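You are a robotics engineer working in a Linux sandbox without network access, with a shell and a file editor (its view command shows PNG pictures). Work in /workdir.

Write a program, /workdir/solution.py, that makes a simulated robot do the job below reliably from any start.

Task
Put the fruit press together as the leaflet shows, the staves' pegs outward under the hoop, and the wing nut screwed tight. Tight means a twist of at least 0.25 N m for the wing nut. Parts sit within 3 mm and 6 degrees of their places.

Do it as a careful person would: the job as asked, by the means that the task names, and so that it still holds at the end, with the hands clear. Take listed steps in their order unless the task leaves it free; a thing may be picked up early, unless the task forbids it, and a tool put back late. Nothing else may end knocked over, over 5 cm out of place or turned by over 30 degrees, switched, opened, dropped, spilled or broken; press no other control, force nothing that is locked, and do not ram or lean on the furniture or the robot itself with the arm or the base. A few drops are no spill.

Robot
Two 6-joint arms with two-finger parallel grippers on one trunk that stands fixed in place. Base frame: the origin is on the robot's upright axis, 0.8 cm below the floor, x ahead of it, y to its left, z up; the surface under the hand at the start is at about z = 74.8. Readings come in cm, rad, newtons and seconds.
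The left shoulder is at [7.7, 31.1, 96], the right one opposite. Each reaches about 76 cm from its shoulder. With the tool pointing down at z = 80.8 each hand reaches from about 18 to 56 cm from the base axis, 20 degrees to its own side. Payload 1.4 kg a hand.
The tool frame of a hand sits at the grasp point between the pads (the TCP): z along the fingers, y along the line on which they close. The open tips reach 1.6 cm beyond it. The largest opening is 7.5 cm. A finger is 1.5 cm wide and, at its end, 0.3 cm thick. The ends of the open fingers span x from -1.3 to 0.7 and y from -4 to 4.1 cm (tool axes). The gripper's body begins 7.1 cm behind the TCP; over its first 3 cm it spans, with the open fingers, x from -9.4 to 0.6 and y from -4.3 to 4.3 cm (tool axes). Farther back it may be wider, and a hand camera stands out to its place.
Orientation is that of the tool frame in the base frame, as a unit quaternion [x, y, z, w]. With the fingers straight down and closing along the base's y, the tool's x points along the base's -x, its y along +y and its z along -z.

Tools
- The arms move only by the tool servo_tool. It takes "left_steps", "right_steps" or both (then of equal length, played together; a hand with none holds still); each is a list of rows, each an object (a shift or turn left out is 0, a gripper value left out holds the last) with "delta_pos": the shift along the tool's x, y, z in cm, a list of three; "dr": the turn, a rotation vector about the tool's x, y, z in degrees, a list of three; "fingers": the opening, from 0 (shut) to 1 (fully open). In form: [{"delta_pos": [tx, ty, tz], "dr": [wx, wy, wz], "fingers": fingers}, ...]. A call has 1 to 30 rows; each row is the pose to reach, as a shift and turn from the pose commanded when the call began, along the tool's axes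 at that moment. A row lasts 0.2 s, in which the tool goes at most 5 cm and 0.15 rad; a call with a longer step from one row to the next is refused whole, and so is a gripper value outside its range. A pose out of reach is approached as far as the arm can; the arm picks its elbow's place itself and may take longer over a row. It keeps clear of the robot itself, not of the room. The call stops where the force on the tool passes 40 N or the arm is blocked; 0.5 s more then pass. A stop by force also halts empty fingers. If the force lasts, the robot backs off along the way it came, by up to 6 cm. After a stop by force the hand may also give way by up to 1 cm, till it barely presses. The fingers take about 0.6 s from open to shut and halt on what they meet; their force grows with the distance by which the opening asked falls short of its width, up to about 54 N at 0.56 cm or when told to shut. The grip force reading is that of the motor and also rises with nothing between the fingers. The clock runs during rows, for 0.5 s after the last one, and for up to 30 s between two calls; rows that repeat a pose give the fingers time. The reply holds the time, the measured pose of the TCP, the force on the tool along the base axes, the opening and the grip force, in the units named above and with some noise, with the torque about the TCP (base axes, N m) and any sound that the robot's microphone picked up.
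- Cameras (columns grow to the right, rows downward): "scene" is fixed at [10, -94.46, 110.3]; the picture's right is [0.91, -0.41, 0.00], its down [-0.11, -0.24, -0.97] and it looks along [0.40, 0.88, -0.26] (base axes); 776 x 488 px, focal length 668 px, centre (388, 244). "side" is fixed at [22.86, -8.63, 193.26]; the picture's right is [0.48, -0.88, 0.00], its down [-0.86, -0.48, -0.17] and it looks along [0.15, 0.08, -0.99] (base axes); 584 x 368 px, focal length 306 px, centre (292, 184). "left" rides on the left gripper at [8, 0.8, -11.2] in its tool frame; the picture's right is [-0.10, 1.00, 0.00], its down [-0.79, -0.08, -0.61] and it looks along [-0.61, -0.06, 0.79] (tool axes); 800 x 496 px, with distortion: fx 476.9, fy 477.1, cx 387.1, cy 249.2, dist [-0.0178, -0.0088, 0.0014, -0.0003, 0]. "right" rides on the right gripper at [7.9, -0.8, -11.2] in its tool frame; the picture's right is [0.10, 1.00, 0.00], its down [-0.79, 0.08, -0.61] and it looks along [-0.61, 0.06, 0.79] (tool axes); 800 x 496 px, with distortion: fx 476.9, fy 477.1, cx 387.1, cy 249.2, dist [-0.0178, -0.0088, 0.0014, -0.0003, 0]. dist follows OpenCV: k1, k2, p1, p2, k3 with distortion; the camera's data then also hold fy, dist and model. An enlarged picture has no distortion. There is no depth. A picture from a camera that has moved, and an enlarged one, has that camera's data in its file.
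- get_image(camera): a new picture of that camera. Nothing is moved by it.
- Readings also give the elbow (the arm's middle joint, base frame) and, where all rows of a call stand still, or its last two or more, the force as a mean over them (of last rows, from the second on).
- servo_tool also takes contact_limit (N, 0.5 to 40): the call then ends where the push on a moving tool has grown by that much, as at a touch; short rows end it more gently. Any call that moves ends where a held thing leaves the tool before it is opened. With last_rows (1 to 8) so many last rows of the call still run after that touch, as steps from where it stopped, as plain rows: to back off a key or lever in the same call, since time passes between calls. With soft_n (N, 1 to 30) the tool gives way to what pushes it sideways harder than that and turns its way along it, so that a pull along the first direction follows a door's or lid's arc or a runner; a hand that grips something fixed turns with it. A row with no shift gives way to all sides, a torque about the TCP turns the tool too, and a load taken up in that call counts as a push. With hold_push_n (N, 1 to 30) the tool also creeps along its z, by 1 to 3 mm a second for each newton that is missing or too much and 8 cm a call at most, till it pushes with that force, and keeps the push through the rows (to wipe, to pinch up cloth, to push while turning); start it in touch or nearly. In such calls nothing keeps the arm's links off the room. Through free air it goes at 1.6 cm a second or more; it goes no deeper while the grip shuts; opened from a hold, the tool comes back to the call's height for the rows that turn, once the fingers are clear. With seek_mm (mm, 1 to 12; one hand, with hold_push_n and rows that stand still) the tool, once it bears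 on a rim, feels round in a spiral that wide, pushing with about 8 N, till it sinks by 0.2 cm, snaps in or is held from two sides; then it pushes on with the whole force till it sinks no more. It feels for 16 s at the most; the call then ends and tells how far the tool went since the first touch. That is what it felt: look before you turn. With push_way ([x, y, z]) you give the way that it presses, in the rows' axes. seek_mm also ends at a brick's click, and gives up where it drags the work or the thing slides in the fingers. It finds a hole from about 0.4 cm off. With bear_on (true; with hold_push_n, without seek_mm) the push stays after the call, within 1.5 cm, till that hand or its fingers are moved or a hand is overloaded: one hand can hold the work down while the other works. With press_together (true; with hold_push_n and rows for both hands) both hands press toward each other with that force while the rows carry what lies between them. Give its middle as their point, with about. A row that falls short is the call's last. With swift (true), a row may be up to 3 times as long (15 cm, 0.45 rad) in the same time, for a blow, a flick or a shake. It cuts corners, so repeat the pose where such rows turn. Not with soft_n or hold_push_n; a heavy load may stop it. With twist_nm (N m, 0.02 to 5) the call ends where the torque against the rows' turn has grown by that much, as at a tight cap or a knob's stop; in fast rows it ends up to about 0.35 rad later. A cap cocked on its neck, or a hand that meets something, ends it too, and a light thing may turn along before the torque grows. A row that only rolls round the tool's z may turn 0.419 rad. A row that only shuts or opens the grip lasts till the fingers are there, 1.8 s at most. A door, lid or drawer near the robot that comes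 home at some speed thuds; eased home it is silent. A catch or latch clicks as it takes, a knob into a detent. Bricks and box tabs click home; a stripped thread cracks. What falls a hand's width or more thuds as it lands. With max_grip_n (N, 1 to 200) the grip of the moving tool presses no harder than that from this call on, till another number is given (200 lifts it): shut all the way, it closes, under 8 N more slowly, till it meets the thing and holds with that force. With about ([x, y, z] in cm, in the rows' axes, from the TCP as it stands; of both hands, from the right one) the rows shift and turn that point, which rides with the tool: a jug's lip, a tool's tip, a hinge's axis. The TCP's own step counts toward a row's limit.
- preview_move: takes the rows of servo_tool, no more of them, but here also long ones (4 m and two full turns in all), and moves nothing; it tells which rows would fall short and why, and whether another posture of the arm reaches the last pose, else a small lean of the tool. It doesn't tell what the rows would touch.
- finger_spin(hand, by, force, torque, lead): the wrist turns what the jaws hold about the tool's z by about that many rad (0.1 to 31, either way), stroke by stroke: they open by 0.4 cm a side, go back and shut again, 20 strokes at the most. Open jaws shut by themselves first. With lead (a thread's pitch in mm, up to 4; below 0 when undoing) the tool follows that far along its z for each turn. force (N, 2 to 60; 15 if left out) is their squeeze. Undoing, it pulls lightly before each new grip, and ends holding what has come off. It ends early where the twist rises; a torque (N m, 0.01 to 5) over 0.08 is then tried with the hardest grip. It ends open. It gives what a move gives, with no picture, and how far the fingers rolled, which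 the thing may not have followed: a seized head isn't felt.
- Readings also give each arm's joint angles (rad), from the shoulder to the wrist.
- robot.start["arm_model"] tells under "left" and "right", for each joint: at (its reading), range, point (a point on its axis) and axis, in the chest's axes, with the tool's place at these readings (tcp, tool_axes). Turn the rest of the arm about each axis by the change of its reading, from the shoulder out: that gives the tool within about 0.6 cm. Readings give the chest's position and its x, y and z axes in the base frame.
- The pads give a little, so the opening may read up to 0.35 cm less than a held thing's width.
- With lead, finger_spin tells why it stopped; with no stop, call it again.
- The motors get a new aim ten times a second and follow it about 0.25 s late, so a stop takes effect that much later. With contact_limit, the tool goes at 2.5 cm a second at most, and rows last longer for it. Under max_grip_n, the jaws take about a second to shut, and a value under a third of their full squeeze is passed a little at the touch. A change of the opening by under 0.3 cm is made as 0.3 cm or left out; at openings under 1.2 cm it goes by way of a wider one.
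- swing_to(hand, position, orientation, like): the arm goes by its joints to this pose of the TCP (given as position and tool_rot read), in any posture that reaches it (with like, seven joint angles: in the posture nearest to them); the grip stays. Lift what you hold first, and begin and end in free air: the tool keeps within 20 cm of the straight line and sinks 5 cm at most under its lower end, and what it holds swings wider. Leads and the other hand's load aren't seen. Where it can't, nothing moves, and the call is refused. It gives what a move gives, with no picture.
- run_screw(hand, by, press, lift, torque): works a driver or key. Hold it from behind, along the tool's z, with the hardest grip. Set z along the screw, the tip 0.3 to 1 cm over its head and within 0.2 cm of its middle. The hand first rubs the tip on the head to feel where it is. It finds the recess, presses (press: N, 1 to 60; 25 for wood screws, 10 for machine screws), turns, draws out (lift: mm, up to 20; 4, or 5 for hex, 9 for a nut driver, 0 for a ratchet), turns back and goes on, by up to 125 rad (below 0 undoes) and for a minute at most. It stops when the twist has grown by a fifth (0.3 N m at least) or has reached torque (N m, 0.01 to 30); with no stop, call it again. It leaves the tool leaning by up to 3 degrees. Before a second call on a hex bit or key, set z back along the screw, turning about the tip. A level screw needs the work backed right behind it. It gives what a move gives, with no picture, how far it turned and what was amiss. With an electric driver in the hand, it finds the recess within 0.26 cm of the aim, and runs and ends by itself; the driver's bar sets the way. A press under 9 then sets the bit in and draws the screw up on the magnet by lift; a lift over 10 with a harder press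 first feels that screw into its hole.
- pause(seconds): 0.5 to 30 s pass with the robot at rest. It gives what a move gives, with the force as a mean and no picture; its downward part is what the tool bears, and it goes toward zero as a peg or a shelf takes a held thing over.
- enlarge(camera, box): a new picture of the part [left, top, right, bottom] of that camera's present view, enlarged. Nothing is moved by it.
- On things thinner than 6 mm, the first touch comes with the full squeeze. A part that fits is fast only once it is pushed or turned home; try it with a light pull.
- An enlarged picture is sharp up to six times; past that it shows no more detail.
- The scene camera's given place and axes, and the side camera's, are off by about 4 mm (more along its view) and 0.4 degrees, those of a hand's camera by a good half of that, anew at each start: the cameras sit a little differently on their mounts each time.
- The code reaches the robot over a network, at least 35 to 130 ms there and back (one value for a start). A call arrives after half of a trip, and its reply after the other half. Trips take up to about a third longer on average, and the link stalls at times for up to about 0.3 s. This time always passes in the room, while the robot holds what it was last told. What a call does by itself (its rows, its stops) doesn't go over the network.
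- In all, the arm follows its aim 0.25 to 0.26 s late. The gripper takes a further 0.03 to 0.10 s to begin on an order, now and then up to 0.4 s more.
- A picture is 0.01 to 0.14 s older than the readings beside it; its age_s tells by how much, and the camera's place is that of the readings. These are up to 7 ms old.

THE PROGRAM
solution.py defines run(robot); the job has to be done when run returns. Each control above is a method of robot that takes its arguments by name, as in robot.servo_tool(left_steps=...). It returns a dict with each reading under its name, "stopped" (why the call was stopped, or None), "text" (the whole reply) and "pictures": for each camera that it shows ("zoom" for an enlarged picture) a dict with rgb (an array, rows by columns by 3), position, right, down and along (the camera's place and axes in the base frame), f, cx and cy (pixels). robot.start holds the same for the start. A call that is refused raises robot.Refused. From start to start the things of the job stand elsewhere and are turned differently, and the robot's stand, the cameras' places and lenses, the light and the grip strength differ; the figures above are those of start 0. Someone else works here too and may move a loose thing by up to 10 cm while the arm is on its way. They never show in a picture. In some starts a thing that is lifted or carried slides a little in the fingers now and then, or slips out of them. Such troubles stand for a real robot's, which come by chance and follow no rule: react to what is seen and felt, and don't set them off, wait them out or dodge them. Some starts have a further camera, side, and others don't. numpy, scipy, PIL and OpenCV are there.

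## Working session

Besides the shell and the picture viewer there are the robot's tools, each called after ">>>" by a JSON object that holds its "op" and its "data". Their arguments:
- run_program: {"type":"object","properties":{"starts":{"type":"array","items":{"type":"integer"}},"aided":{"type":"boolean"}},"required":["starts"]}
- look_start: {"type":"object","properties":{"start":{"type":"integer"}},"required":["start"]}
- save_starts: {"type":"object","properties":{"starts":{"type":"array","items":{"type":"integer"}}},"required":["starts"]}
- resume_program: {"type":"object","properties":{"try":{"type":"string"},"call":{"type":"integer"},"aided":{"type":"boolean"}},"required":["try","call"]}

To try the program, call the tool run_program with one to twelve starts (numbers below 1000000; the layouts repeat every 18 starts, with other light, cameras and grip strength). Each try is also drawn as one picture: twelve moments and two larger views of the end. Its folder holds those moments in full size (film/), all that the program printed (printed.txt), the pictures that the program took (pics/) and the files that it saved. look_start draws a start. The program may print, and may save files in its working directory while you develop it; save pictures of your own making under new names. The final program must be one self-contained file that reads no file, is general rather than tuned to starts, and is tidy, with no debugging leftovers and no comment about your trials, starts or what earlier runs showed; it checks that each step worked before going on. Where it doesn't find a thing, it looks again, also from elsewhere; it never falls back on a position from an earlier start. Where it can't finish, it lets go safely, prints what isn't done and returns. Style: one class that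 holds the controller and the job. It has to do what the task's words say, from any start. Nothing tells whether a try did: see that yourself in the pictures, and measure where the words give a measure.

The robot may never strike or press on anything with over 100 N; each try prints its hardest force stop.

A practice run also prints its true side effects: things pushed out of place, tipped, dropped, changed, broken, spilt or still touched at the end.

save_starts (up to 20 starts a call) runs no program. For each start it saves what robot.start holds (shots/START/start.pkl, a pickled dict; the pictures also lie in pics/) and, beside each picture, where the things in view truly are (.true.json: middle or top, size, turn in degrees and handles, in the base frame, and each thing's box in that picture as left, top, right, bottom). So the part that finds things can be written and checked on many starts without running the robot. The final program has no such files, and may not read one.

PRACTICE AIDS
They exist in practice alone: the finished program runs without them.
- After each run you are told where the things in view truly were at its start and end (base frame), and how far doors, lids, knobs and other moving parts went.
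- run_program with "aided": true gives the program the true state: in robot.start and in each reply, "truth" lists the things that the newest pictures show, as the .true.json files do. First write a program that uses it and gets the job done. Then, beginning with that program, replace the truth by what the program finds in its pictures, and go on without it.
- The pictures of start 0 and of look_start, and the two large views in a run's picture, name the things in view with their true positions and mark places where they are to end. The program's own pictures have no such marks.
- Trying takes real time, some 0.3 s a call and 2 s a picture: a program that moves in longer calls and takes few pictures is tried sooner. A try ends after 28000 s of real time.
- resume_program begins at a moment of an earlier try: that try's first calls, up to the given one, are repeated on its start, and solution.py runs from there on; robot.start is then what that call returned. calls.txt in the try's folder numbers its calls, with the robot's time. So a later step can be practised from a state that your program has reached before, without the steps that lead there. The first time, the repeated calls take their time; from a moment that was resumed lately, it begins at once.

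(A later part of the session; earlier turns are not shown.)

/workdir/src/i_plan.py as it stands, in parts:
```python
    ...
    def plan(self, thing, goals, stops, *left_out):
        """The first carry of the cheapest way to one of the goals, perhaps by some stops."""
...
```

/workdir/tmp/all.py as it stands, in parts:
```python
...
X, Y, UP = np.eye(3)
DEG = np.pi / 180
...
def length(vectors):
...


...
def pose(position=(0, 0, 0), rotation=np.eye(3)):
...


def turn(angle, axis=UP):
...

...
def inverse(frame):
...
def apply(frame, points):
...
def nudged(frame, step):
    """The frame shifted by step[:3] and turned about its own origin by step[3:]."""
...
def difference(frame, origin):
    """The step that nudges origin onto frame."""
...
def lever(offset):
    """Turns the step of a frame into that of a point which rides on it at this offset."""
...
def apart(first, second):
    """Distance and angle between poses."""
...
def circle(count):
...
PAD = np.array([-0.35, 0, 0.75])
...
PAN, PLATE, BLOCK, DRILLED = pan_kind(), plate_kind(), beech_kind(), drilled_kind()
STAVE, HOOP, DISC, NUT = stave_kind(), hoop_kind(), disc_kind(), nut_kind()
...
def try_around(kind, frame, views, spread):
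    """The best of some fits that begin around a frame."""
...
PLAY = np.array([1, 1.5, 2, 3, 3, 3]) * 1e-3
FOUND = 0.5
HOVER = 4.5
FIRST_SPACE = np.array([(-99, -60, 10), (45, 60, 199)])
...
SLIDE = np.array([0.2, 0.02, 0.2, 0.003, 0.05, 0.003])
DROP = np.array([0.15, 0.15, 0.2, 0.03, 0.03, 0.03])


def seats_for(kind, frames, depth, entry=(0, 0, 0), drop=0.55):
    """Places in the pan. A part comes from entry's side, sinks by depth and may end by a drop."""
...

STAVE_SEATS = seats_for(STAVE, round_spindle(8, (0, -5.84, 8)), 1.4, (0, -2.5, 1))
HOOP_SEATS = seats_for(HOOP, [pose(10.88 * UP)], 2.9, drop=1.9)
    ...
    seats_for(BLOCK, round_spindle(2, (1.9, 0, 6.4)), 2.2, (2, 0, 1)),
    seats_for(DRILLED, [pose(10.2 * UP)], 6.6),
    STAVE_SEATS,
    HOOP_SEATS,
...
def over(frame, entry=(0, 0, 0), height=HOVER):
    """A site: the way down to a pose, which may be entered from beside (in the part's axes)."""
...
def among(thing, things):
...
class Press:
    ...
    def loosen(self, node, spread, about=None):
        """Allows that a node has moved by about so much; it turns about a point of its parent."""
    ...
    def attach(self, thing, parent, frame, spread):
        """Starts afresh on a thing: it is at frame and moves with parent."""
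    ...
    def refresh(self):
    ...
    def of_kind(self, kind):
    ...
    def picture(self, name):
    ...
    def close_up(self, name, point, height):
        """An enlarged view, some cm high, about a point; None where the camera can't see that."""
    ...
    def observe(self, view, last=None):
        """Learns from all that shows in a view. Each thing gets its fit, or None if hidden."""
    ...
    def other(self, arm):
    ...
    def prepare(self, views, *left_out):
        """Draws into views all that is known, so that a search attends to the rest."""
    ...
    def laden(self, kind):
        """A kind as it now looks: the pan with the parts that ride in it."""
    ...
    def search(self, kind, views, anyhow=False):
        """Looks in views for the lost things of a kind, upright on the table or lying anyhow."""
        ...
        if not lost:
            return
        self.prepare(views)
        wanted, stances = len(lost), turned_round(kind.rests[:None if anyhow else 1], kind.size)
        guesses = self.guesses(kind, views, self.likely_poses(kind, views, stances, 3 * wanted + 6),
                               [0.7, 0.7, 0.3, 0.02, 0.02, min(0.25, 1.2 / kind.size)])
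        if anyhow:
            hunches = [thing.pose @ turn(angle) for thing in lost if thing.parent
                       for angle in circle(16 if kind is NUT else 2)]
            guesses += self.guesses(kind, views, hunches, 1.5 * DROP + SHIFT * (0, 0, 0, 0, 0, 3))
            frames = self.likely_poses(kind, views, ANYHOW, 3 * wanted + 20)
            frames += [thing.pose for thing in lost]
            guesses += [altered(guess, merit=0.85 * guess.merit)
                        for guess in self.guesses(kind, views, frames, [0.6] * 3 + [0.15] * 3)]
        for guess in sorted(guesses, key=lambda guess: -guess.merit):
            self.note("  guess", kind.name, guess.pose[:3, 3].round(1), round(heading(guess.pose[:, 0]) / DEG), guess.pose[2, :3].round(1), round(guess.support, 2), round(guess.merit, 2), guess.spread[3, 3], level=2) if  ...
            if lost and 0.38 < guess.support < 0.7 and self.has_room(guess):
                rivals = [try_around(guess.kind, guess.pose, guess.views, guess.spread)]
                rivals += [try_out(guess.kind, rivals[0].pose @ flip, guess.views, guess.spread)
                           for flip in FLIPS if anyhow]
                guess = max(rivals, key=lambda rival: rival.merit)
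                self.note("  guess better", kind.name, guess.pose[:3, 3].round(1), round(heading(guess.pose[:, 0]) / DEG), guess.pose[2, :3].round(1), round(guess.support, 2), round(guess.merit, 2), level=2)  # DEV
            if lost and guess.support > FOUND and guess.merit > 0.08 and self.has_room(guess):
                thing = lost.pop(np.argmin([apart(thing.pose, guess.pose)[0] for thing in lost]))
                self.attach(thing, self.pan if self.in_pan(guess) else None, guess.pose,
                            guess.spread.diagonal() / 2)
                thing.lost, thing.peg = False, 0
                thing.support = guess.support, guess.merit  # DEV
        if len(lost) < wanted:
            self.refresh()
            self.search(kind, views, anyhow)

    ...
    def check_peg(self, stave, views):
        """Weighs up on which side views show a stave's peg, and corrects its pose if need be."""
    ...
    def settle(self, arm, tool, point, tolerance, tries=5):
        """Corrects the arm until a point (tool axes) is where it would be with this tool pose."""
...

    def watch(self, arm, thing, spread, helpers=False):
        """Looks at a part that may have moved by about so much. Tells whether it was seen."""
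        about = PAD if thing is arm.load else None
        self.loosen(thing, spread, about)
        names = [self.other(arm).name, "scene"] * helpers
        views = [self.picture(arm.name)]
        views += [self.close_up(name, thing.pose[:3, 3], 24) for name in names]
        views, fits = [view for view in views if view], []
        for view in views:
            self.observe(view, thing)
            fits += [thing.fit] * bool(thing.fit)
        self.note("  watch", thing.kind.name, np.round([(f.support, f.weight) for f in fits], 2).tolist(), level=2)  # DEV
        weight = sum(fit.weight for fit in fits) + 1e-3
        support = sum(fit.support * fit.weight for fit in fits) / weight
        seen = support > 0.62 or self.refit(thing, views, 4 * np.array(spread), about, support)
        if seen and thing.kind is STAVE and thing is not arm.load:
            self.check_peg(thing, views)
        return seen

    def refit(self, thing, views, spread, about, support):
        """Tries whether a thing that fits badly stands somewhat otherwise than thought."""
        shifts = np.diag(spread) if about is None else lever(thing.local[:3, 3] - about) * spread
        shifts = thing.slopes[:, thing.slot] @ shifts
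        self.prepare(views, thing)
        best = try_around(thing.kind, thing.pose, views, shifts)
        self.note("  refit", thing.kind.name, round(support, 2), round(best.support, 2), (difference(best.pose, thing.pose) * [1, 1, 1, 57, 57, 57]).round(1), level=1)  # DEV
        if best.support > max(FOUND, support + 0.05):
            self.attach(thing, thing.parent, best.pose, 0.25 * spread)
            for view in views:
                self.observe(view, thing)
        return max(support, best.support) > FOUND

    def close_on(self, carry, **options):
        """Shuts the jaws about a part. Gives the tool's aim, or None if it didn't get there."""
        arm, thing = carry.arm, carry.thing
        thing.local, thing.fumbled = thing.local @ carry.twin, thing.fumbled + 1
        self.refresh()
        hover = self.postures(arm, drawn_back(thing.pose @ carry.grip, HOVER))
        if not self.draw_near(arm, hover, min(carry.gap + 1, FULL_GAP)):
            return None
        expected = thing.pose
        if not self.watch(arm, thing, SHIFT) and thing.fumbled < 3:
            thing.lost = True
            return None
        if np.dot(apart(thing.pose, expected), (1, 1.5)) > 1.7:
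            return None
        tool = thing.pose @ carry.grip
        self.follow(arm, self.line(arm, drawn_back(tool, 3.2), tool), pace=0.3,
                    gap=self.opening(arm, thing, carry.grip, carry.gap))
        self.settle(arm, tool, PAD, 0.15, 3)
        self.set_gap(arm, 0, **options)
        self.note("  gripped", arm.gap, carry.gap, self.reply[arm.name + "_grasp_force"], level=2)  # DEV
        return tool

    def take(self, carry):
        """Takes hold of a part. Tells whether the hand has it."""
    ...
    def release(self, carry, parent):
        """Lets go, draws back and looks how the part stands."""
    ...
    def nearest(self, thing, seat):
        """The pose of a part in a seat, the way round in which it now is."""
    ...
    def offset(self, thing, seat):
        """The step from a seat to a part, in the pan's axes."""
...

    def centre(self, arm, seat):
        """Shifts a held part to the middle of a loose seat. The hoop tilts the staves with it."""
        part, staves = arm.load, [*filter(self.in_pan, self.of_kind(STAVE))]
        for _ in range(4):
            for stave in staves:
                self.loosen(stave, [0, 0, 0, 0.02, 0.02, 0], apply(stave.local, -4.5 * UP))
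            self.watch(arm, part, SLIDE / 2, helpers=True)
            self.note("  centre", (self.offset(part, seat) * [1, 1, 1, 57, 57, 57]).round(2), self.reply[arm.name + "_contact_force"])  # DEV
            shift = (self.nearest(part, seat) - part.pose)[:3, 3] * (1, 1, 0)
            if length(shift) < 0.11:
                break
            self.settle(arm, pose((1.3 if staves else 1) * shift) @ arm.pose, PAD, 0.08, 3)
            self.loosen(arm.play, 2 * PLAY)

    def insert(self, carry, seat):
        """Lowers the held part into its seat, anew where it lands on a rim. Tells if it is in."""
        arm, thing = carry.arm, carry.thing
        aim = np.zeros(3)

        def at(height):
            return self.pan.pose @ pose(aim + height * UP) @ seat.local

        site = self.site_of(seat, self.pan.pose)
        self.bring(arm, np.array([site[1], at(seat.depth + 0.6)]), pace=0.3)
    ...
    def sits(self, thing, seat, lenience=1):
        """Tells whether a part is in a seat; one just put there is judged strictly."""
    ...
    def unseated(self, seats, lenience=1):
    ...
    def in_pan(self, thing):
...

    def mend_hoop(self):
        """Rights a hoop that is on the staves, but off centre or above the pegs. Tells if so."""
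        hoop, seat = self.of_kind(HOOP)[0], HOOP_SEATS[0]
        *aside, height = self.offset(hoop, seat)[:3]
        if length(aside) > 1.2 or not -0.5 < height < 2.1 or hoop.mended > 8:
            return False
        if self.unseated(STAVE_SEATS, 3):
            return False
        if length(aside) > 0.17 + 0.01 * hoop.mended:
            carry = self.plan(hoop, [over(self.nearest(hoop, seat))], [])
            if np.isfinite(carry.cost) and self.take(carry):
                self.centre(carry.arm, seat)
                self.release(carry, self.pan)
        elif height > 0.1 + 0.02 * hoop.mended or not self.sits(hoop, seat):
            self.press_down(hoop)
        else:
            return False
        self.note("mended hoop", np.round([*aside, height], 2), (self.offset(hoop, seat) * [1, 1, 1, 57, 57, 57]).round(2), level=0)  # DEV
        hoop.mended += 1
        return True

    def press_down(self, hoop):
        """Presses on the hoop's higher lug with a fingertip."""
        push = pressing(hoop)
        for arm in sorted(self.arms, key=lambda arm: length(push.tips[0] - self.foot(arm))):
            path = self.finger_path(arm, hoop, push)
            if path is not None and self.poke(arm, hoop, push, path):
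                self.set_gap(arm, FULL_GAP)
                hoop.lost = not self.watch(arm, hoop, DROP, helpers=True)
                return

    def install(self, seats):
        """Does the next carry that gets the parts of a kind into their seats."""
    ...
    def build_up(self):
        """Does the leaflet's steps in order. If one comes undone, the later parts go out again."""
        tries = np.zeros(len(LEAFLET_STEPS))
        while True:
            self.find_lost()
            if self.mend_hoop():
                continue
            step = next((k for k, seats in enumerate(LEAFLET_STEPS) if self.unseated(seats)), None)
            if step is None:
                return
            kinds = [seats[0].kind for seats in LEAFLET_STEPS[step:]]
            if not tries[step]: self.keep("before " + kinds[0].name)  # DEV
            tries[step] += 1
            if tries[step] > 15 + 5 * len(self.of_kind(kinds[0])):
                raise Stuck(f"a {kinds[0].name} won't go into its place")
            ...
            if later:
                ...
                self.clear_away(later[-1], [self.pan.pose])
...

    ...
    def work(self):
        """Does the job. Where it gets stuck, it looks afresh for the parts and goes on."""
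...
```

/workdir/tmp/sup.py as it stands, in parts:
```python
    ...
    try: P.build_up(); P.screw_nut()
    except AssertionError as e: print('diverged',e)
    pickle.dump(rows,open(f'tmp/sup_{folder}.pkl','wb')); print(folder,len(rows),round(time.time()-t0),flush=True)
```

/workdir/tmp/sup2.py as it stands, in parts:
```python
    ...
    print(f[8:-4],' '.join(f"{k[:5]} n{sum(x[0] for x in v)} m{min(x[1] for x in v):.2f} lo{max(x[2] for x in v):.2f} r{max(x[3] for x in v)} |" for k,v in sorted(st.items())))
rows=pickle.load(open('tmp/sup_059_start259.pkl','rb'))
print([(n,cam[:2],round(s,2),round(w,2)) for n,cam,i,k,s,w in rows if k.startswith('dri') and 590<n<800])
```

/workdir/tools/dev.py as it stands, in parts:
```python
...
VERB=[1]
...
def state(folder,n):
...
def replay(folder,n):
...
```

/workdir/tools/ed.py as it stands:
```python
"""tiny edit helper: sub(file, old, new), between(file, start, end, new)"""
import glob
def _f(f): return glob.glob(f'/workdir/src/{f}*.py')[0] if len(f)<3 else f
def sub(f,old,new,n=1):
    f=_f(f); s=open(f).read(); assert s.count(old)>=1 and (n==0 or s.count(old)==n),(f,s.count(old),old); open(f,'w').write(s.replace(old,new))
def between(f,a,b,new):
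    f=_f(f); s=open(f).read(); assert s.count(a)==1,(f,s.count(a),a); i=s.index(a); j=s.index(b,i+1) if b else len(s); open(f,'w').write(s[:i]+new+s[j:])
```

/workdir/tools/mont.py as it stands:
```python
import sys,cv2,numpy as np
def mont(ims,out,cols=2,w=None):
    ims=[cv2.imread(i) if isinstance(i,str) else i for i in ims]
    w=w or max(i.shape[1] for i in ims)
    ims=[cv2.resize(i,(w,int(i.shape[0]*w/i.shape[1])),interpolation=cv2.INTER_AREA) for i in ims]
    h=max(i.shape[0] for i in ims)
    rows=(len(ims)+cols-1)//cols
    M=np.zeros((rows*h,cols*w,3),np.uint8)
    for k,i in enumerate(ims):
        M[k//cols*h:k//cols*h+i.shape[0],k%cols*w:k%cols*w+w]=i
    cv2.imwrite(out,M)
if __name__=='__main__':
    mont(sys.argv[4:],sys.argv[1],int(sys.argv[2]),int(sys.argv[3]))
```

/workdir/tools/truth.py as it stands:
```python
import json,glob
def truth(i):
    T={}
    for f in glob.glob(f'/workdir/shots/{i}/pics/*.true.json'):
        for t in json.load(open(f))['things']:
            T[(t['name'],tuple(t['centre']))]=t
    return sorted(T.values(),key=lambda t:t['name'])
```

```bash
cd /workdir && cat > tmp/e.py <<'E'
from ed import *
between('j','    def watch(self','    def close_on','''    def watch(self, arm, thing, spread, helpers=False):
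        """Looks at a part that may have moved by about so much. Tells whether it was seen.

        With the other cameras as helpers, it also notices parts in the pan that have been knocked.
        """
        about = PAD if thing is arm.load else None
        self.loosen(thing, spread, about)
        riders = [part for part in self.laden(PAN).riders if helpers and part is not thing]
        for part in riders:
            if part.kind is STAVE and thing.kind is HOOP:
                self.loosen(part, LEAN, apply(part.local, -4.5 * UP))
        names = [self.other(arm).name, "scene"] * helpers
        views = [self.picture(arm.name)]
        views += filter(None, [self.close_up(name, thing.pose[:3, 3], 24) for name in names])
        found, weights = np.zeros((2, len(riders) + 1))
        for view in views:
            self.observe(view, thing)
            for k, fit in enumerate(part.fit for part in riders + [thing]):
                if fit:
                    found[k] += fit.weight * fit.support
                    weights[k] += fit.weight
        *supports, support = found / (weights + 1e-3)
        self.note("  watch", thing.kind.name, round(support, 2), round(weights[-1], 2), level=2)  # DEV
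        seen = support > SURE or self.refit(thing, views, 4 * np.array(spread), about, support)
        for part, support, weight in zip(riders, supports, weights):
            if support < FOUND and weight > 0.35:
                self.refit(part, views, KNOCK, None, SURE)
        if seen and thing.kind is STAVE and thing is not arm.load:
            self.check_peg(thing, views)
        return seen

    def refit(self, thing, views, spread, about, support):
        """Tries whether a thing fits with more support than this if it stands a bit otherwise."""
        shifts = np.diag(spread) if about is None else lever(thing.local[:3, 3] - about) * spread
        shifts = thing.slopes[:, thing.slot] @ shifts
        self.prepare(views, thing)
        best = try_around(thing.kind, thing.pose, views, shifts)
        self.note("  refit", thing.kind.name, round(support, 2), round(best.support, 2), (difference(best.pose, thing.pose) * [1, 1, 1, 57, 57, 57]).round(1), level=1)  # DEV
        if best.support > max(FOUND, support + 0.05):
            self.attach(thing, thing.parent, best.pose, 0.25 * spread)
            for view in views:
                self.observe(view, thing)
        return max(support, best.support) > FOUND

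''')
sub('e','FOUND = 0.5\n','FOUND, SURE = 0.5, 0.62\n')
sub('e','DROP = np.array([0.15, 0.15, 0.2, 0.03, 0.03, 0.03])\n','''DROP = np.array([0.15, 0.15, 0.2, 0.03, 0.03, 0.03])
LEAN = np.array([0, 0, 0, 0.025, 0.025, 0])
KNOCK = np.array([0.3, 0.3, 0.2, 0.05, 0.05, 0.2])
''')
between('j','    def centre(self','    def insert','''    def centre(self, arm, seat):
        """Sets a held part straight in the middle of a loose seat."""
        part = arm.load
        for _ in range(4):
            self.watch(arm, part, SLIDE / 2, helpers=True)
            self.note("  centre", (self.offset(part, seat) * [1, 1, 1, 57, 57, 57]).round(2), self.reply[arm.name + "_contact_force"])  # DEV
            step = difference(self.nearest(part, seat), part.pose) * (1, 1, 1, 0, 0, 1)
            if length(step[:2]) < 0.11 and abs(step[5]) < 2 * DEG:
                break
            step[:2] *= 1.3 if part.kind is HOOP else 1
            tool = nudged(part.pose, step) @ inverse(part.local)
            self.settle(arm, tool, part.local[:3, 3], 0.08, 3)
            self.loosen(arm.play, 2 * PLAY)

    def straighten(self, part, seat):
        """Grips a part that is a little off in its seat and centres it. Tells if a hand can."""
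        carry = self.plan(part, [over(self.nearest(part, seat))], [])
        if np.isfinite(carry.cost) and self.take(carry):
            self.centre(carry.arm, seat)
            self.release(carry, self.pan)
        return np.isfinite(carry.cost)

''')
sub('h','''                self.attach(thing, self.pan if self.in_pan(guess) else None, guess.pose,
                            guess.spread.diagonal() / 2)
                thing.lost, thing.peg = False, 0
''','''                distance, angle = apart(thing.pose, guess.pose)
                thing.lost, thing.peg = False, min(thing.peg, 1) * np.cos(angle) * (distance < 1)
                self.attach(thing, self.pan if self.in_pan(guess) else None, guess.pose,
                            guess.spread.diagonal() / 2)
''')
between('k','    def mend_hoop','    def press_down','''    def mend_hoop(self):
        """Rights a hoop that is on the staves, but askew or above the pegs. Tells if so."""
        hoop, seat = self.of_kind(HOOP)[0], HOOP_SEATS[0]
        *aside, height, _, _, twist = self.offset(hoop, seat)
        if length(aside) > 1.2 or not -0.5 < height < 2.1 or hoop.mended > 8:
            return False
        if self.unseated(STAVE_SEATS, 3):
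            return False
        if max(length(aside), 3 * abs(twist)) > 0.17 + 0.01 * hoop.mended:
            self.straighten(hoop, seat)
        elif height > 0.1 + 0.02 * hoop.mended or not self.sits(hoop, seat):
            self.press_down(hoop)
        else:
            return False
        self.note("mended hoop", np.round([*aside, height], 2), (self.offset(hoop, seat) * [1, 1, 1, 57, 57, 57]).round(2), level=0)  # DEV
        hoop.mended += 1
        return True

    def mend_block(self):
        """Turns the drilled block back if it has been knocked round on the spindle. Tells if so."""
        part, seat = self.of_kind(DRILLED)[0], DRILLED_SEATS[0]
        if self.sits(part, seat) or length(self.offset(part, seat)[:5]) > 0.3 or part.mended > 4:
            return False
        self.note("mend block", (self.offset(part, seat) * [1, 1, 1, 57, 57, 57]).round(2), level=0)  # DEV
        part.mended += 1
        return self.straighten(part, seat)

''')
sub('k','            if self.mend_hoop():\n','            if self.mend_block() or self.mend_hoop():\n')
sub('e','''    seats_for(DRILLED, [pose(10.2 * UP)], 6.6),
''','''    DRILLED_SEATS,
''')
sub('e','STAVE_SEATS = seats_for','DRILLED_SEATS = seats_for(DRILLED, [pose(10.2 * UP)], 6.6)\nSTAVE_SEATS = seats_for')
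E
./py tmp/e.py; cat src/i_plan.py; cat > tmp/t.py <<'E'
from dev import *
P=replay('059_start259',533)
try: P.build_up()
except AssertionError as e: print('diverged',e)
E
./py tmp/t.py
```

```text
    # ------------------------------------------------------------ planning a carry

    def reach_costs(self, arm, sites, grips):
        """For each site (a part's last poses on its way there) and grip, how awkward that is."""
        low = np.einsum("sj,gjc->sgc", sites[:, -1, 2], grips.tools @ HAND_CORNERS.T).min(2)
        slant = 1 + sites[:, -1, 2] @ grips.tools[:, :, 2].T
        liked = 0.36 if grips is PAN.grips else 0
        costs = grips.costs + 4 * np.abs(slant - liked)
        costs[(low <= 0) | (slant >= 1.05)] = np.inf
        for frames in (inverse(arm.base.pose) @ sites).swapaxes(0, 1):
            site, grip = np.nonzero(np.isfinite(costs))
            joints = backward(arm.chain, frames[site] @ grips.tools[grip]) - arm.offsets.local
            room = slack(arm.chain, joints)
            strain = 7 * np.maximum(0.18 - room, 0) + joints ** 2 @ (0.17, 0, 0, 0, 0, 0.05)
            costs[site, grip] += np.where(room > 0.05, strain, np.inf)
        return costs

    def openings(self, arm, thing, site, tools, gap, obstacles):
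        """For grips of a part at a site, the jaws' best opening and the room that it leaves."""
        part = SimpleNamespace(kind=thing.kind, pose=site[-1])
        empty = np.array([drawn_back(site[-1] @ tools, distance) for distance in (0, 1.5, HOVER)])
        empty, laden = (self.postures(arm, frames).reshape(-1, 6)
                        for frames in (empty, site[:, None] @ tools))
        carrying = self.clearance(arm, laden, gap - 0.2, obstacles).reshape(-1, len(tools)).min(0)
        gaps = np.minimum(gap + np.array([0.7, 1.3, 2.4]), FULL_GAP)
        rooms = np.array([self.clearance(arm, empty, opening, obstacles + [part])
                          .reshape(-1, len(tools)).min(0) for opening in gaps])
        best = (rooms + 0.03 * gaps[:, None]).argmax(0)
        return gaps[best], np.minimum(rooms.max(0), carrying)

    def crowding(self, arm, thing, site, reachable, obstacles):
        """For the grips that are in reach at a site, the cost of what stands in their way."""
        grips, costs = thing.kind.grips, np.zeros(len(reachable))
        for gap in set(grips.gaps[reachable]):
            chosen = reachable & (grips.gaps == gap)
            room = self.openings(arm, thing, site, grips.tools[chosen], gap, obstacles)[1]
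            costs[chosen] = np.where(room > 0.1, 4 * np.maximum(0.9 - room, 0) ** 2, np.inf)
        return costs

    def free_sites(self, thing, keep_off=(), rests=None):
        """Sites on the table where a part can be put down for a while, the roomiest first."""
        kind, sites = thing.kind, []
        cells = 3 * np.argwhere(self.table[::3, ::3, None] > 1 + kind.size)
        spots = (CORNER + CELL * cells) * (1, 1, 0)
        room = self.table[cell_of(spots)[:2]]
        for other in [*self.scenery(thing, *self.arms), *keep_off]:
            for height in (0.5, 3):
                points = apply(inverse(other.pose), spots + height * UP)
                room = np.minimum(room, distance_to(other.kind.blocks, points))
        near, far = np.sort([length(spots - self.foot(arm)) for arm in self.arms], 0)
        aside = np.maximum(np.abs(spots[:, 1] - self.middle[1]) - 38, 0)
        handy, shared = 20 - 0.15 * np.abs(near - 33) - 0.3 * aside, 70 - 0.6 * far
        for k, rest in enumerate(rests or (kind.rests[:1] if upright(thing) else kind.rests)):
            spare = room - length(apply(rest, kind.outline)[:, :2]).max()
            for liking, count in ((handy, 5 if k else 15), (shared, 2 if k else 5)):
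                worth = (np.minimum(spare, 6) + liking) * (spare > 1.5) * (near < 50 + kind.size)
                for _ in range(count):
                    if worth.any():
                        spot = spots[worth.argmax()]
                        worth *= np.interp(length(spots - spot), (5.9, 6, 40), (0, 0.88, 1))
                        sites += [over(pose(spot) @ turn(angle) @ rest) for angle in circle(12)]
        return sites

    def plan(self, thing, goals, stops, *left_out):
        """The first carry of the cheapest way to one of the goals, perhaps by some stops."""
        if not goals:
            return SimpleNamespace(cost=np.inf)
        grips = thing.kind.grips
        starts = [over(thing.pose @ twin) for twin in thing.kind.twins]
        obstacles = self.scenery(thing, *left_out, *self.arms)
        sites = np.array(starts + goals + stops)
        costs = np.stack([self.reach_costs(arm, sites, grips) for arm in self.arms], 1)
        for hand, arm in enumerate(self.arms):
            far = length(np.array(goals)[:, -1, :3, 3] - self.foot(arm))
            if np.ptp(far) < 13:
                costs[len(starts):len(starts + goals), hand] += 0.5 * (far.max() - far)[:, None]
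        costs += 2 * thing.fumbled * self.chance.random(costs.shape[1:])
        checked = set()
        while len(checked) < 160:
            total, steps = cheapest_chain(costs.reshape(len(sites), -1), len(starts), len(goals))
            steps = [(site, *divmod(choice, len(grips.gaps))) for site, choice in steps]
            unchecked = {step[:2] for step in steps} - checked
            if not unchecked:
                break
            for site, hand in unchecked:
                extra = self.crowding(self.arms[hand], thing, sites[site],
                                      np.isfinite(costs[site, hand]), obstacles)
                extra[np.isfinite(extra)] *= site < len(starts + goals)
                costs[site, hand] += extra
            checked |= unchecked
        if unchecked or not steps:
            return SimpleNamespace(cost=np.inf)
        (start, hand, grip), (end, _, _) = steps[:2]
        text = [(self.arms[h].name[0], sites[s][-1][:2, 3].round(0).tolist(), round(np.arccos(-(sites[s][-1] @ grips.tools[g])[2, 2].clip(-1, 1)) / DEG), float(grips.gaps[g])) for s, h, g in steps]  # DEV
        return SimpleNamespace(arm=self.arms[hand], thing=thing, twin=thing.kind.twins[start],
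                               text=text,  # DEV
                               grip=grips.tools[grip], gap=grips.gaps[grip], site=sites[end],
                               goal=end - len(starts) if len(steps) == 2 else None, cost=total)

    def best_carry(self, things, goals):
        """The carry that best gets one of some parts toward one of the goals."""
        carries = [self.plan(thing, goals, []) for thing in things]
        for thing in things:
            if min(carry.cost for carry in carries) > 2.5 * CARRY_COST:
                carries.append(self.plan(thing, goals, self.free_sites(thing)))
        carry = min(carries, key=lambda carry: carry.cost)
        if np.isinf(carry.cost):
            return None
        self.note("plan", carry.thing.kind.name, round(carry.cost, 1), carry.text)  # DEV
        return carry
plan hoop 9.1 [('l', [58.0, 28.0], 20, 1.4), ('l', [39.0, -7.0], 20, 1.4)]
  in hand [0.02 0.   0.02 0.02 0.18 0.11]
  in hand [-0.02  0.01  0.07 -0.05 -0.04  0.1 ]
  try 0 aim [0. 0.] hover [ 0.08 -0.17  3.57] -> [-0.1  -0.    2.4  -0.14 -0.17 -0.15] [-0.9, -1.1, 2.2]
  down 0 [ 0.17 -0.15  0.99 -0.84 -0.98  0.45] [-1.6, -0.8, 6.1]
  down 3 [-0.11 -0.04  0.4  -0.38 -0.31 -0.04] [-3.6, -2.0, 6.8]
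  down 6 [-0.14 -0.07 -0.23 -0.13 -0.11 -0.1 ] [-2.7, 0.4, 8.4]
  centre [-0.12 -0.06  0.55 -0.3  -4.23  0.26] [-2.7, 0.4, 8.4]
  centre [-0.12 -0.06  0.55 -0.28 -4.35  0.31] [-2.9, -0.3, 4.2]
  centre [-0.12 -0.06  0.55 -0.26 -4.37  0.32] [-3.5, 0.0, 4.3]
  centre [-0.12 -0.06  0.55 -0.25 -4.35  0.33] [-2.5, -0.6, 2.4]
  LEFT hoop [-0.12 -0.05  0.55 -0.26 -4.34  0.57]
  poked [ 0.13 -0.18  0.07] [0.5, -0.5, 2.7]
  poked [-0.18 -0.49 -0.75] [-1.3, -2.8, 3.6]
  poked [ 0.09 -0.22 -0.21] [-0.1, 0.2, -3.4]
mended hoop [-0.12 -0.05  0.55] [-0.12 -0.09  0.27  2.07 -0.72 -1.4 ]
  poked [-0.08  0.17  0.02] [0.5, 0.0, 2.1]
  poked [-0.08 -0.08 -0.18] [-0.1, 0.2, 3.2]
  poked [-0.01  0.03 -0.09] [-1.0, 0.3, -2.9]
mended hoop [-0.12 -0.09  0.27] [-0.06 -0.17  0.19  1.42  0.69 -1.3 ]
swing right
diverged (613, 'swing_to', 'get_image')
```

```bash
cd /workdir && cat > tmp/t.py <<'E'
from dev import *
P=replay('059_start259',693)
d=P.of_kind(DRILLED)[0]; print((P.offset(d,DRILLED_SEATS[0])*[1,1,1,57,57,57]).round(2))
# use helper watches of a good run with an artificial yaw error
for ang in (6,10,20,35,60):
    P=replay('059_start261',int([l for l in open('runs/059_start261/log.txt') if 'CHECKPOINT before hoop' in l][0].split()[-1]))
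    d=P.of_kind(DRILLED)[0]; d.local=d.local@turn(ang*DEG); P.refresh(); print('angle',ang)
    VERB[0]=-1
    on=P.note
    P.note=lambda *a,level=1: print(*a) if 'refit' in a[0] or level==0 else None
    try: P.install(HOOP_SEATS)
    except AssertionError as e: print('diverged',e)
    print((P.offset(d,DRILLED_SEATS[0])*[1,1,1,57,57,57]).round(2),d.unseen)
E
./py tmp/t.py; cat exp/r4.py; cat res
```

```text
[ 0.03  0.1  -0.07  0.3  -0.16 -0.17]
angle 6
  refit hoop 0.61 0.53 [ 0.  -0.  -0.  -0.   0.1 -0. ]
  refit drilled block 0.62 0.86 [-0.1 -0.1  0.2 -0.1 -0.1 -5.9]
[ 0.   -0.08 -0.01  0.37  0.09  0.12] 0
angle 10
  refit hoop 0.61 0.53 [ 0.  -0.  -0.  -0.   0.1 -0. ]
  refit drilled block 0.62 0.86 [-0.1 -0.1  0.2  0.1 -0.  -9.9]
[ 0.01 -0.08 -0.01  0.36  0.1   0.12] 0
angle 20
  refit hoop 0.61 0.53 [ 0.  -0.  -0.  -0.   0.1 -0. ]
  refit drilled block 0.62 0.87 [ -0.2  -0.1   0.2   0.2  -0.1 -19.9]
[ 0.01 -0.08 -0.01  0.36  0.09  0.12] 0
angle 35
  refit hoop 0.61 0.53 [ 0.  -0.  -0.  -0.   0.1 -0. ]
  refit drilled block 0.62 0.85 [ -0.   -0.    0.    1.9  -0.2 -34.5]
[-0.01 -0.08 -0.01  0.42  0.19  0.16] 0
angle 60
  refit hoop 0.61 0.53 [ 0.  -0.  -0.  -0.   0.1 -0. ]
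  refit drilled block 0.62 0.24 [ 0.  -0.2 -0.1 -2.4  2.   4.4]
  refit drilled block 0.62 0.23 [-0.  -0.3 -0.1 -1.9  1.5  4. ]
  refit drilled block 0.62 0.24 [ -0.1  -0.2  -0.1  -2.2   1.5 -17.2]
[-0.03 -0.08 -0.02  0.1  -0.15 59.68] 1
def resumed(P):
    P.survey=lambda:None; P.draw_pan_near=lambda:delattr(P,'draw_pan_near')
    stop=open('/workdir/tmp/until.txt').read().strip(); keep=P.keep
    def k(name,*a):
        keep(name,*a)
        if name=='before '+stop: raise TimeoutError('until')
    P.keep=k
    try: P.work()
    except TimeoutError as e: print('reached',e)
#!/bin/bash
# res folder n [exp]  |  res  (normal)
if [ -z "$1" ]; then : > /workdir/tmp/resume.txt; /workdir/build; else echo "RESUME $1 $2" > /workdir/tmp/resume.txt; /workdir/build ${3:-exp/r1.py}; fi
```

```bash
cd /workdir && cat > tmp/e.py <<'E'
from ed import *
sub('j','''        seen = support > SURE or self.refit(thing, views, 4 * np.array(spread), about, support)
        for part, support, weight in zip(riders, supports, weights):
            if support < FOUND and weight > 0.35:
                self.refit(part, views, KNOCK, None, SURE)
        if seen and thing.kind is STAVE and thing is not arm.load:
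            self.check_peg(thing, views)
        return seen
''','''        if support < SURE:
            support = max(support, self.refit(thing, views, 4 * np.array(spread), about, support))
        if support < FOUND:
            return False
        for part, support, weight in zip(riders, supports, weights):
            if support < FOUND and weight > 0.35:
                part.lost = self.refit(part, views, KNOCK, None, SURE) < 0.35
        if thing.kind is STAVE and thing is not arm.load:
            self.check_peg(thing, views)
        return True
''')
sub('j','''        """Tries whether a thing fits with more support than this if it stands a bit otherwise."""''','''        """Tries whether a thing fits better if it stands a bit otherwise. Gives that support."""''')
sub('j','        return max(support, best.support) > FOUND\n','        return best.support\n')
E
./py tmp/e.py; cat > tmp/t.py <<'E'
from dev import *
for ang in (0,40,70,100):
    P=state('059_start259',693); views=P.extra[0] if isinstance(P.extra,tuple) else P.extra
    d=P.of_kind(DRILLED)[0]; d.local=d.local@turn(ang*DEG); P.refresh(); d.lost=True
    VERB[0]=2
    P.search(DRILLED,views,anyhow=True)
    print(ang,(P.offset(d,DRILLED_SEATS[0])*[1,1,1,57,57,57]).round(2),d.lost)
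E
./py tmp/t.py
```

```text
  guess drilled block [39.3 -7.  10.3] 175 [-0. -0.  1.] 0.87 0.62 0.045
0 [-0.12 -0.08  0.05  0.66 -0.15 -9.73] False
  guess drilled block [39.6 -7.1 10.7] 176 [0.3 0.9 0. ] 0.48 0.12 0.15
  guess better drilled block [39.2 -7.  10.2] 175 [-0.  1.  0.] 0.81 0.46
40 [ -0.16  -0.09  -0.06 -89.24   7.5   -7.6 ] False
  guess drilled block [39.6 -7.1 10.7] 176 [0.3 0.9 0. ] 0.48 0.12 0.15
  guess better drilled block [39.2 -7.  10.2] 175 [-0.  1.  0.] 0.81 0.46
70 [ -0.16  -0.09  -0.06 -89.24   7.5   -7.6 ] False
  guess drilled block [39.6 -7.1 10.7] 176 [0.3 0.9 0. ] 0.48 0.12 0.15
  guess better drilled block [39.2 -7.  10.2] 175 [-0.  1.  0.] 0.81 0.46
100 [ -0.16  -0.09  -0.06 -89.24   7.5   -7.6 ] False
```

```bash
cd /workdir && cat > tmp/e.py <<'E'
from ed import *
sub('h','circle(16 if kind is NUT else 2)]','circle(16 if among(kind, (DRILLED, HOOP, NUT)) else 2)]')
E
./py tmp/e.py; ./py tmp/t.py | grep -v guess; cat > exp/r9.py <<'E'
def resumed(P):
    P.survey=lambda:None; P.draw_pan_near=lambda:delattr(P,'draw_pan_near')
    d=P.of_kind(DRILLED)[0]
    d.local=inverse(P.pan.pose)@P.nearest(d,DRILLED_SEATS[0]); P.refresh()
    keep=P.keep
    def k(name,*a):
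        keep(name,*a)
        if name=='after build_up': raise TimeoutError('until')
    P.keep=k
    try: P.work()
    except TimeoutError as e: print('reached',e)
E
./res 059_start259 760 exp/r9.py
```

```text
0 [-0.12 -0.08  0.05  0.66 -0.15 -9.73] False
40 [-0.12 -0.08  0.05  0.64 -0.14 -9.73] False
70 [-0.12 -0.08  0.05  0.64 -0.15 -9.73] False
100 [-0.13 -0.11  0.08  0.64 -0.12 -9.71] False
2724 lines
```

>>> {"op": "resume_program", "data": {"try": "059_start259", "call": 760}}

```text
start 259: the program ran to its end; ended at 1251 s after 85 calls; force stops 0; side effects: none; picture: runs/060_start259/film.png
truly, at the start (base frame, cm): press pan middle [43.7, -7.4, 81.6], turned 9.0 degrees; oak stave middle [26.5, 31.0, 79.1], turned -37.0 degrees; oak stave middle [39.8, 8.7, 79.1], turned 50.0 degrees; oak stave middle [28.3, -2.6, 79.1], turned 89.0 degrees; oak stave middle [51.2, 8.2, 79.1], turned 17.0 degrees; oak stave middle [25.7, 12.1, 79.1], turned -179.0 degrees; oak stave middle [62.5, -5.1, 79.1], turned 29.0 degrees; oak stave middle [44.3, 46.0, 79.1], turned 58.0 degrees; oak stave middle [61.3, 1.5, 79.1], turned 77.0 degrees; steel hoop middle [58.7, 28.0, 74.9], turned -3.0 degrees; half plate middle [41.9, -31.7, 75.9], turned 93.0 degrees; beech block middle [33.6, -38.2, 76.1], turned -88.0 degrees; half plate middle [34.4, -50.0, 75.9], turned 116.0 degrees; beech block middle [49.2, -50.6, 76.1], turned 23.0 degrees; drilled block middle [50.2, -37.2, 75.9], turned 105.0 degrees; iron disc middle [60.7, -35.6, 74.7], turned -138.0 degrees
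truly, at the end (base frame, cm): press pan middle [39.8, -8.1, 81.6], turned 5.0 degrees; oak stave middle [33.4, -7.3, 82.1], turned -85.0 degrees; oak stave middle [45.9, -6.3, 82.1], turned 95.0 degrees; oak stave middle [43.7, -2.1, 82.1], turned 139.0 degrees; oak stave middle [34.8, -2.8, 82.1], turned -130.0 degrees; oak stave middle [39.1, -0.6, 82.1], turned -176.0 degrees; oak stave middle [44.5, -10.9, 82.1], turned 50.0 degrees; oak stave middle [35.5, -11.6, 82.1], turned -41.0 degrees; oak stave middle [40.2, -13.1, 82.1], turned 5.0 degrees; steel hoop middle [39.5, -6.9, 85.1], turned 5.0 degrees; half plate middle [39.9, -9.4, 78.9], turned -175.0 degrees; beech block middle [41.6, -6.6, 80.5], turned 5.0 degrees; half plate middle [39.5, -4.4, 78.9], turned 5.0 degrees; beech block middle [37.8, -7.0, 80.5], turned -175.0 degrees; drilled block middle [39.7, -6.8, 84.3], turned -176.0 degrees; iron disc middle [39.6, -6.9, 86.7], turned -130.0 degrees
resumed [array([-0.03,  0.  ,  0.  ]), array([-0.01,  0.03,  0.02])]
[1168|785|12] mend block [-0.1  -0.01 -0.01  1.97 -0.24 -9.39]
[1168|785|12] UNDO disc for drilled block
[1194|799|16] mend block [-0.1  -0.02 -0.01  1.93 -0.22 -9.39]
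reached until
[1250|845|35] END real 1241 cpu 15
```

```bash
cd /workdir && ./lg 060_start259 170 | tail -32; echo disc > tmp/until.txt; ./res 059_start267 555 exp/r4.py
```

```text
[1133|760|0] CHECKPOINT after <lambda> 760
[1133|760|0] CHECKPOINT after <lambda> 760
[1133|760|0] CHECKPOINT before disc 760
[1133|760|0] plan disc 6.7 [('r', [60.0, -36.0], 20, 5.4), ('r', [39.0, -7.0], 20, 5.4)]
[1145|767|2]   in hand [-0.14 -0.   -0.02  0.03 -0.45 -0.01]
[1149|769|3]   in hand [-0.11 -0.   -0.09  0.05 -0.12  0.03]
[1151|773|6]   refit drilled block 0.62 0.85 [-0.1  0.  -0.   1.4 -0.1 -9.5]
[1161|778|9]   try 0 aim [0. 0.] hover [-0.01  0.08  3.41] -> [ 0.02  0.07  2.08  0.07 -0.15  0.2 ] [-0.3, -0.5, 0.4]
[1163|779|9]   down 0 [ 0.    0.02 -0.05 -0.13  0.07  0.03] [0.1, 0.5, 5.8]
[1168|785|12]   LEFT disc [-0.05  0.05  0.01 -0.25 -0.24  0.21]
[1168|785|12] mend block [-0.1  -0.01 -0.01  1.97 -0.24 -9.39]
[1168|785|12] CHECKPOINT before drilled block 785
[1168|785|12] UNDO disc for drilled block
[1168|785|12] plan disc 5.7 [('r', [39.0, -7.0], 0, 5.4), ('r', [50.0, -29.0], 0, 5.4)]
[1182|791|14]   in hand [-0.09 -0.01  0.08 -0.7  -0.56 -0.01]
[1185|793|15]   in hand [-0.09 -0.    0.07 -0.69 -0.48  0.03]
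[1194|799|16] mend block [-0.1  -0.02 -0.01  1.93 -0.22 -9.39]
[1203|807|20]   centre [-0.09  0.06  0.01  0.64 -0.33 -9.51] [-0.5, 0.6, 0.3]
[1208|813|23]   centre [ 0.05  0.04  0.02  0.5  -0.5  -0.11] [1.7, 1.2, 1.8]
[1214|819|26] plan disc 5.6 [('r', [50.0, -29.0], 1, 5.4), ('r', [39.0, -7.0], 0, 5.4)]
[1229|828|28]   in hand [-0.09 -0.    0.03 -0.05 -0.07  0.04]
[1233|830|29]   in hand [-0.09 -0.01  0.04 -0.39 -0.3   0.03]
[1235|834|32]   refit beech block 0.62 0.61 [ 0.1 -0.  -0.1 -1.2 -0.7 -0.4]
[1243|838|32]   try 0 aim [0. 0.] hover [-0.01  0.03  3.36] -> [-0.07  0.04  2.14  0.06  0.09  0.07] [0.4, 1.0, -0.4]
[1246|839|32]   down 0 [-0.08 -0.04 -0.01 -0.17  0.2  -0.07] [1.7, 1.6, 4.6]
[1250|845|35]   LEFT disc [-0.1  -0.    0.01 -0.31 -0.15 -0.06]
[1250|845|35] CHECKPOINT after build_up 845
[1250|845|35] END real 1241 cpu 15
2722 lines
```

>>> {"op": "resume_program", "data": {"try": "059_start267", "call": 555}}

```text
start 267: the program ran to its end; ended at 1105 s after 190 calls; force stops 0; side effects: none; picture: runs/061_start267/film.png
truly, at the start (base frame, cm): press pan middle [54.5, -0.3, 81.4], turned -159.0 degrees; oak stave middle [27.0, 43.3, 78.9], turned 80.0 degrees; oak stave middle [30.2, 17.0, 78.9], turned 173.0 degrees; oak stave middle [32.8, 4.4, 78.9], turned -17.0 degrees; oak stave middle [33.6, -7.7, 78.9], turned -79.0 degrees; oak stave middle [46.5, 50.4, 78.9], turned 164.0 degrees; oak stave middle [34.6, 46.3, 78.9], turned -143.0 degrees; oak stave middle [48.8, 44.6, 78.9], turned -168.0 degrees; oak stave middle [34.7, 11.3, 78.9], turned 8.0 degrees; steel hoop middle [59.9, 27.8, 74.7], turned -72.0 degrees; half plate middle [45.8, -21.1, 75.8], turned 131.0 degrees; beech block middle [34.1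, -18.0, 75.9], turned 24.0 degrees; half plate middle [34.1, -36.7, 75.8], turned -103.0 degrees; beech block middle [43.4, -33.2, 75.9], turned 138.0 degrees; drilled block middle [65.0, -40.7, 75.7], turned -162.0 degrees; iron disc middle [65.2, -29.6, 74.5], turned -17.0 degrees
truly, at the end (base frame, cm): press pan middle [38.0, -2.6, 81.4], turned -140.0 degrees; oak stave middle [38.2, -9.8, 81.9], turned -6.0 degrees; oak stave middle [34.8, 1.3, 81.9], turned -140.0 degrees; oak stave middle [34.0, -7.5, 82.0], turned -49.0 degrees; oak stave middle [39.4, 2.7, 81.9], turned 175.0 degrees; oak stave middle [32.6, -2.9, 81.9], turned -95.0 degrees; oak stave middle [42.8, -8.4, 81.9], turned 40.0 degrees; oak stave middle [43.7, 0.5, 81.9], turned 130.0 degrees; oak stave middle [45.1, -4.1, 81.9], turned 85.0 degrees; steel hoop middle [38.9, -3.5, 84.9], turned -141.0 degrees; half plate middle [37.3, -1.5, 78.7], turned 40.0 degrees; beech block middle [37.3, -4.8, 80.3], turned -140.0 degrees; half plate middle [40.4, -5.4, 78.7], turned -140.0 degrees; beech block middle [40.3, -2.3, 80.3], turned 40.0 degrees; drilled block middle [38.8, -3.5, 84.1], turned -140.0 degrees; iron disc middle [65.2, -29.6, 74.5], turned -17.0 degrees
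resumed [array([ 0.  , -0.01, -0.02]), array([0.  , 0.01, 0.01])]
reached until
[1104|745|80] END real 1188 cpu 13
```

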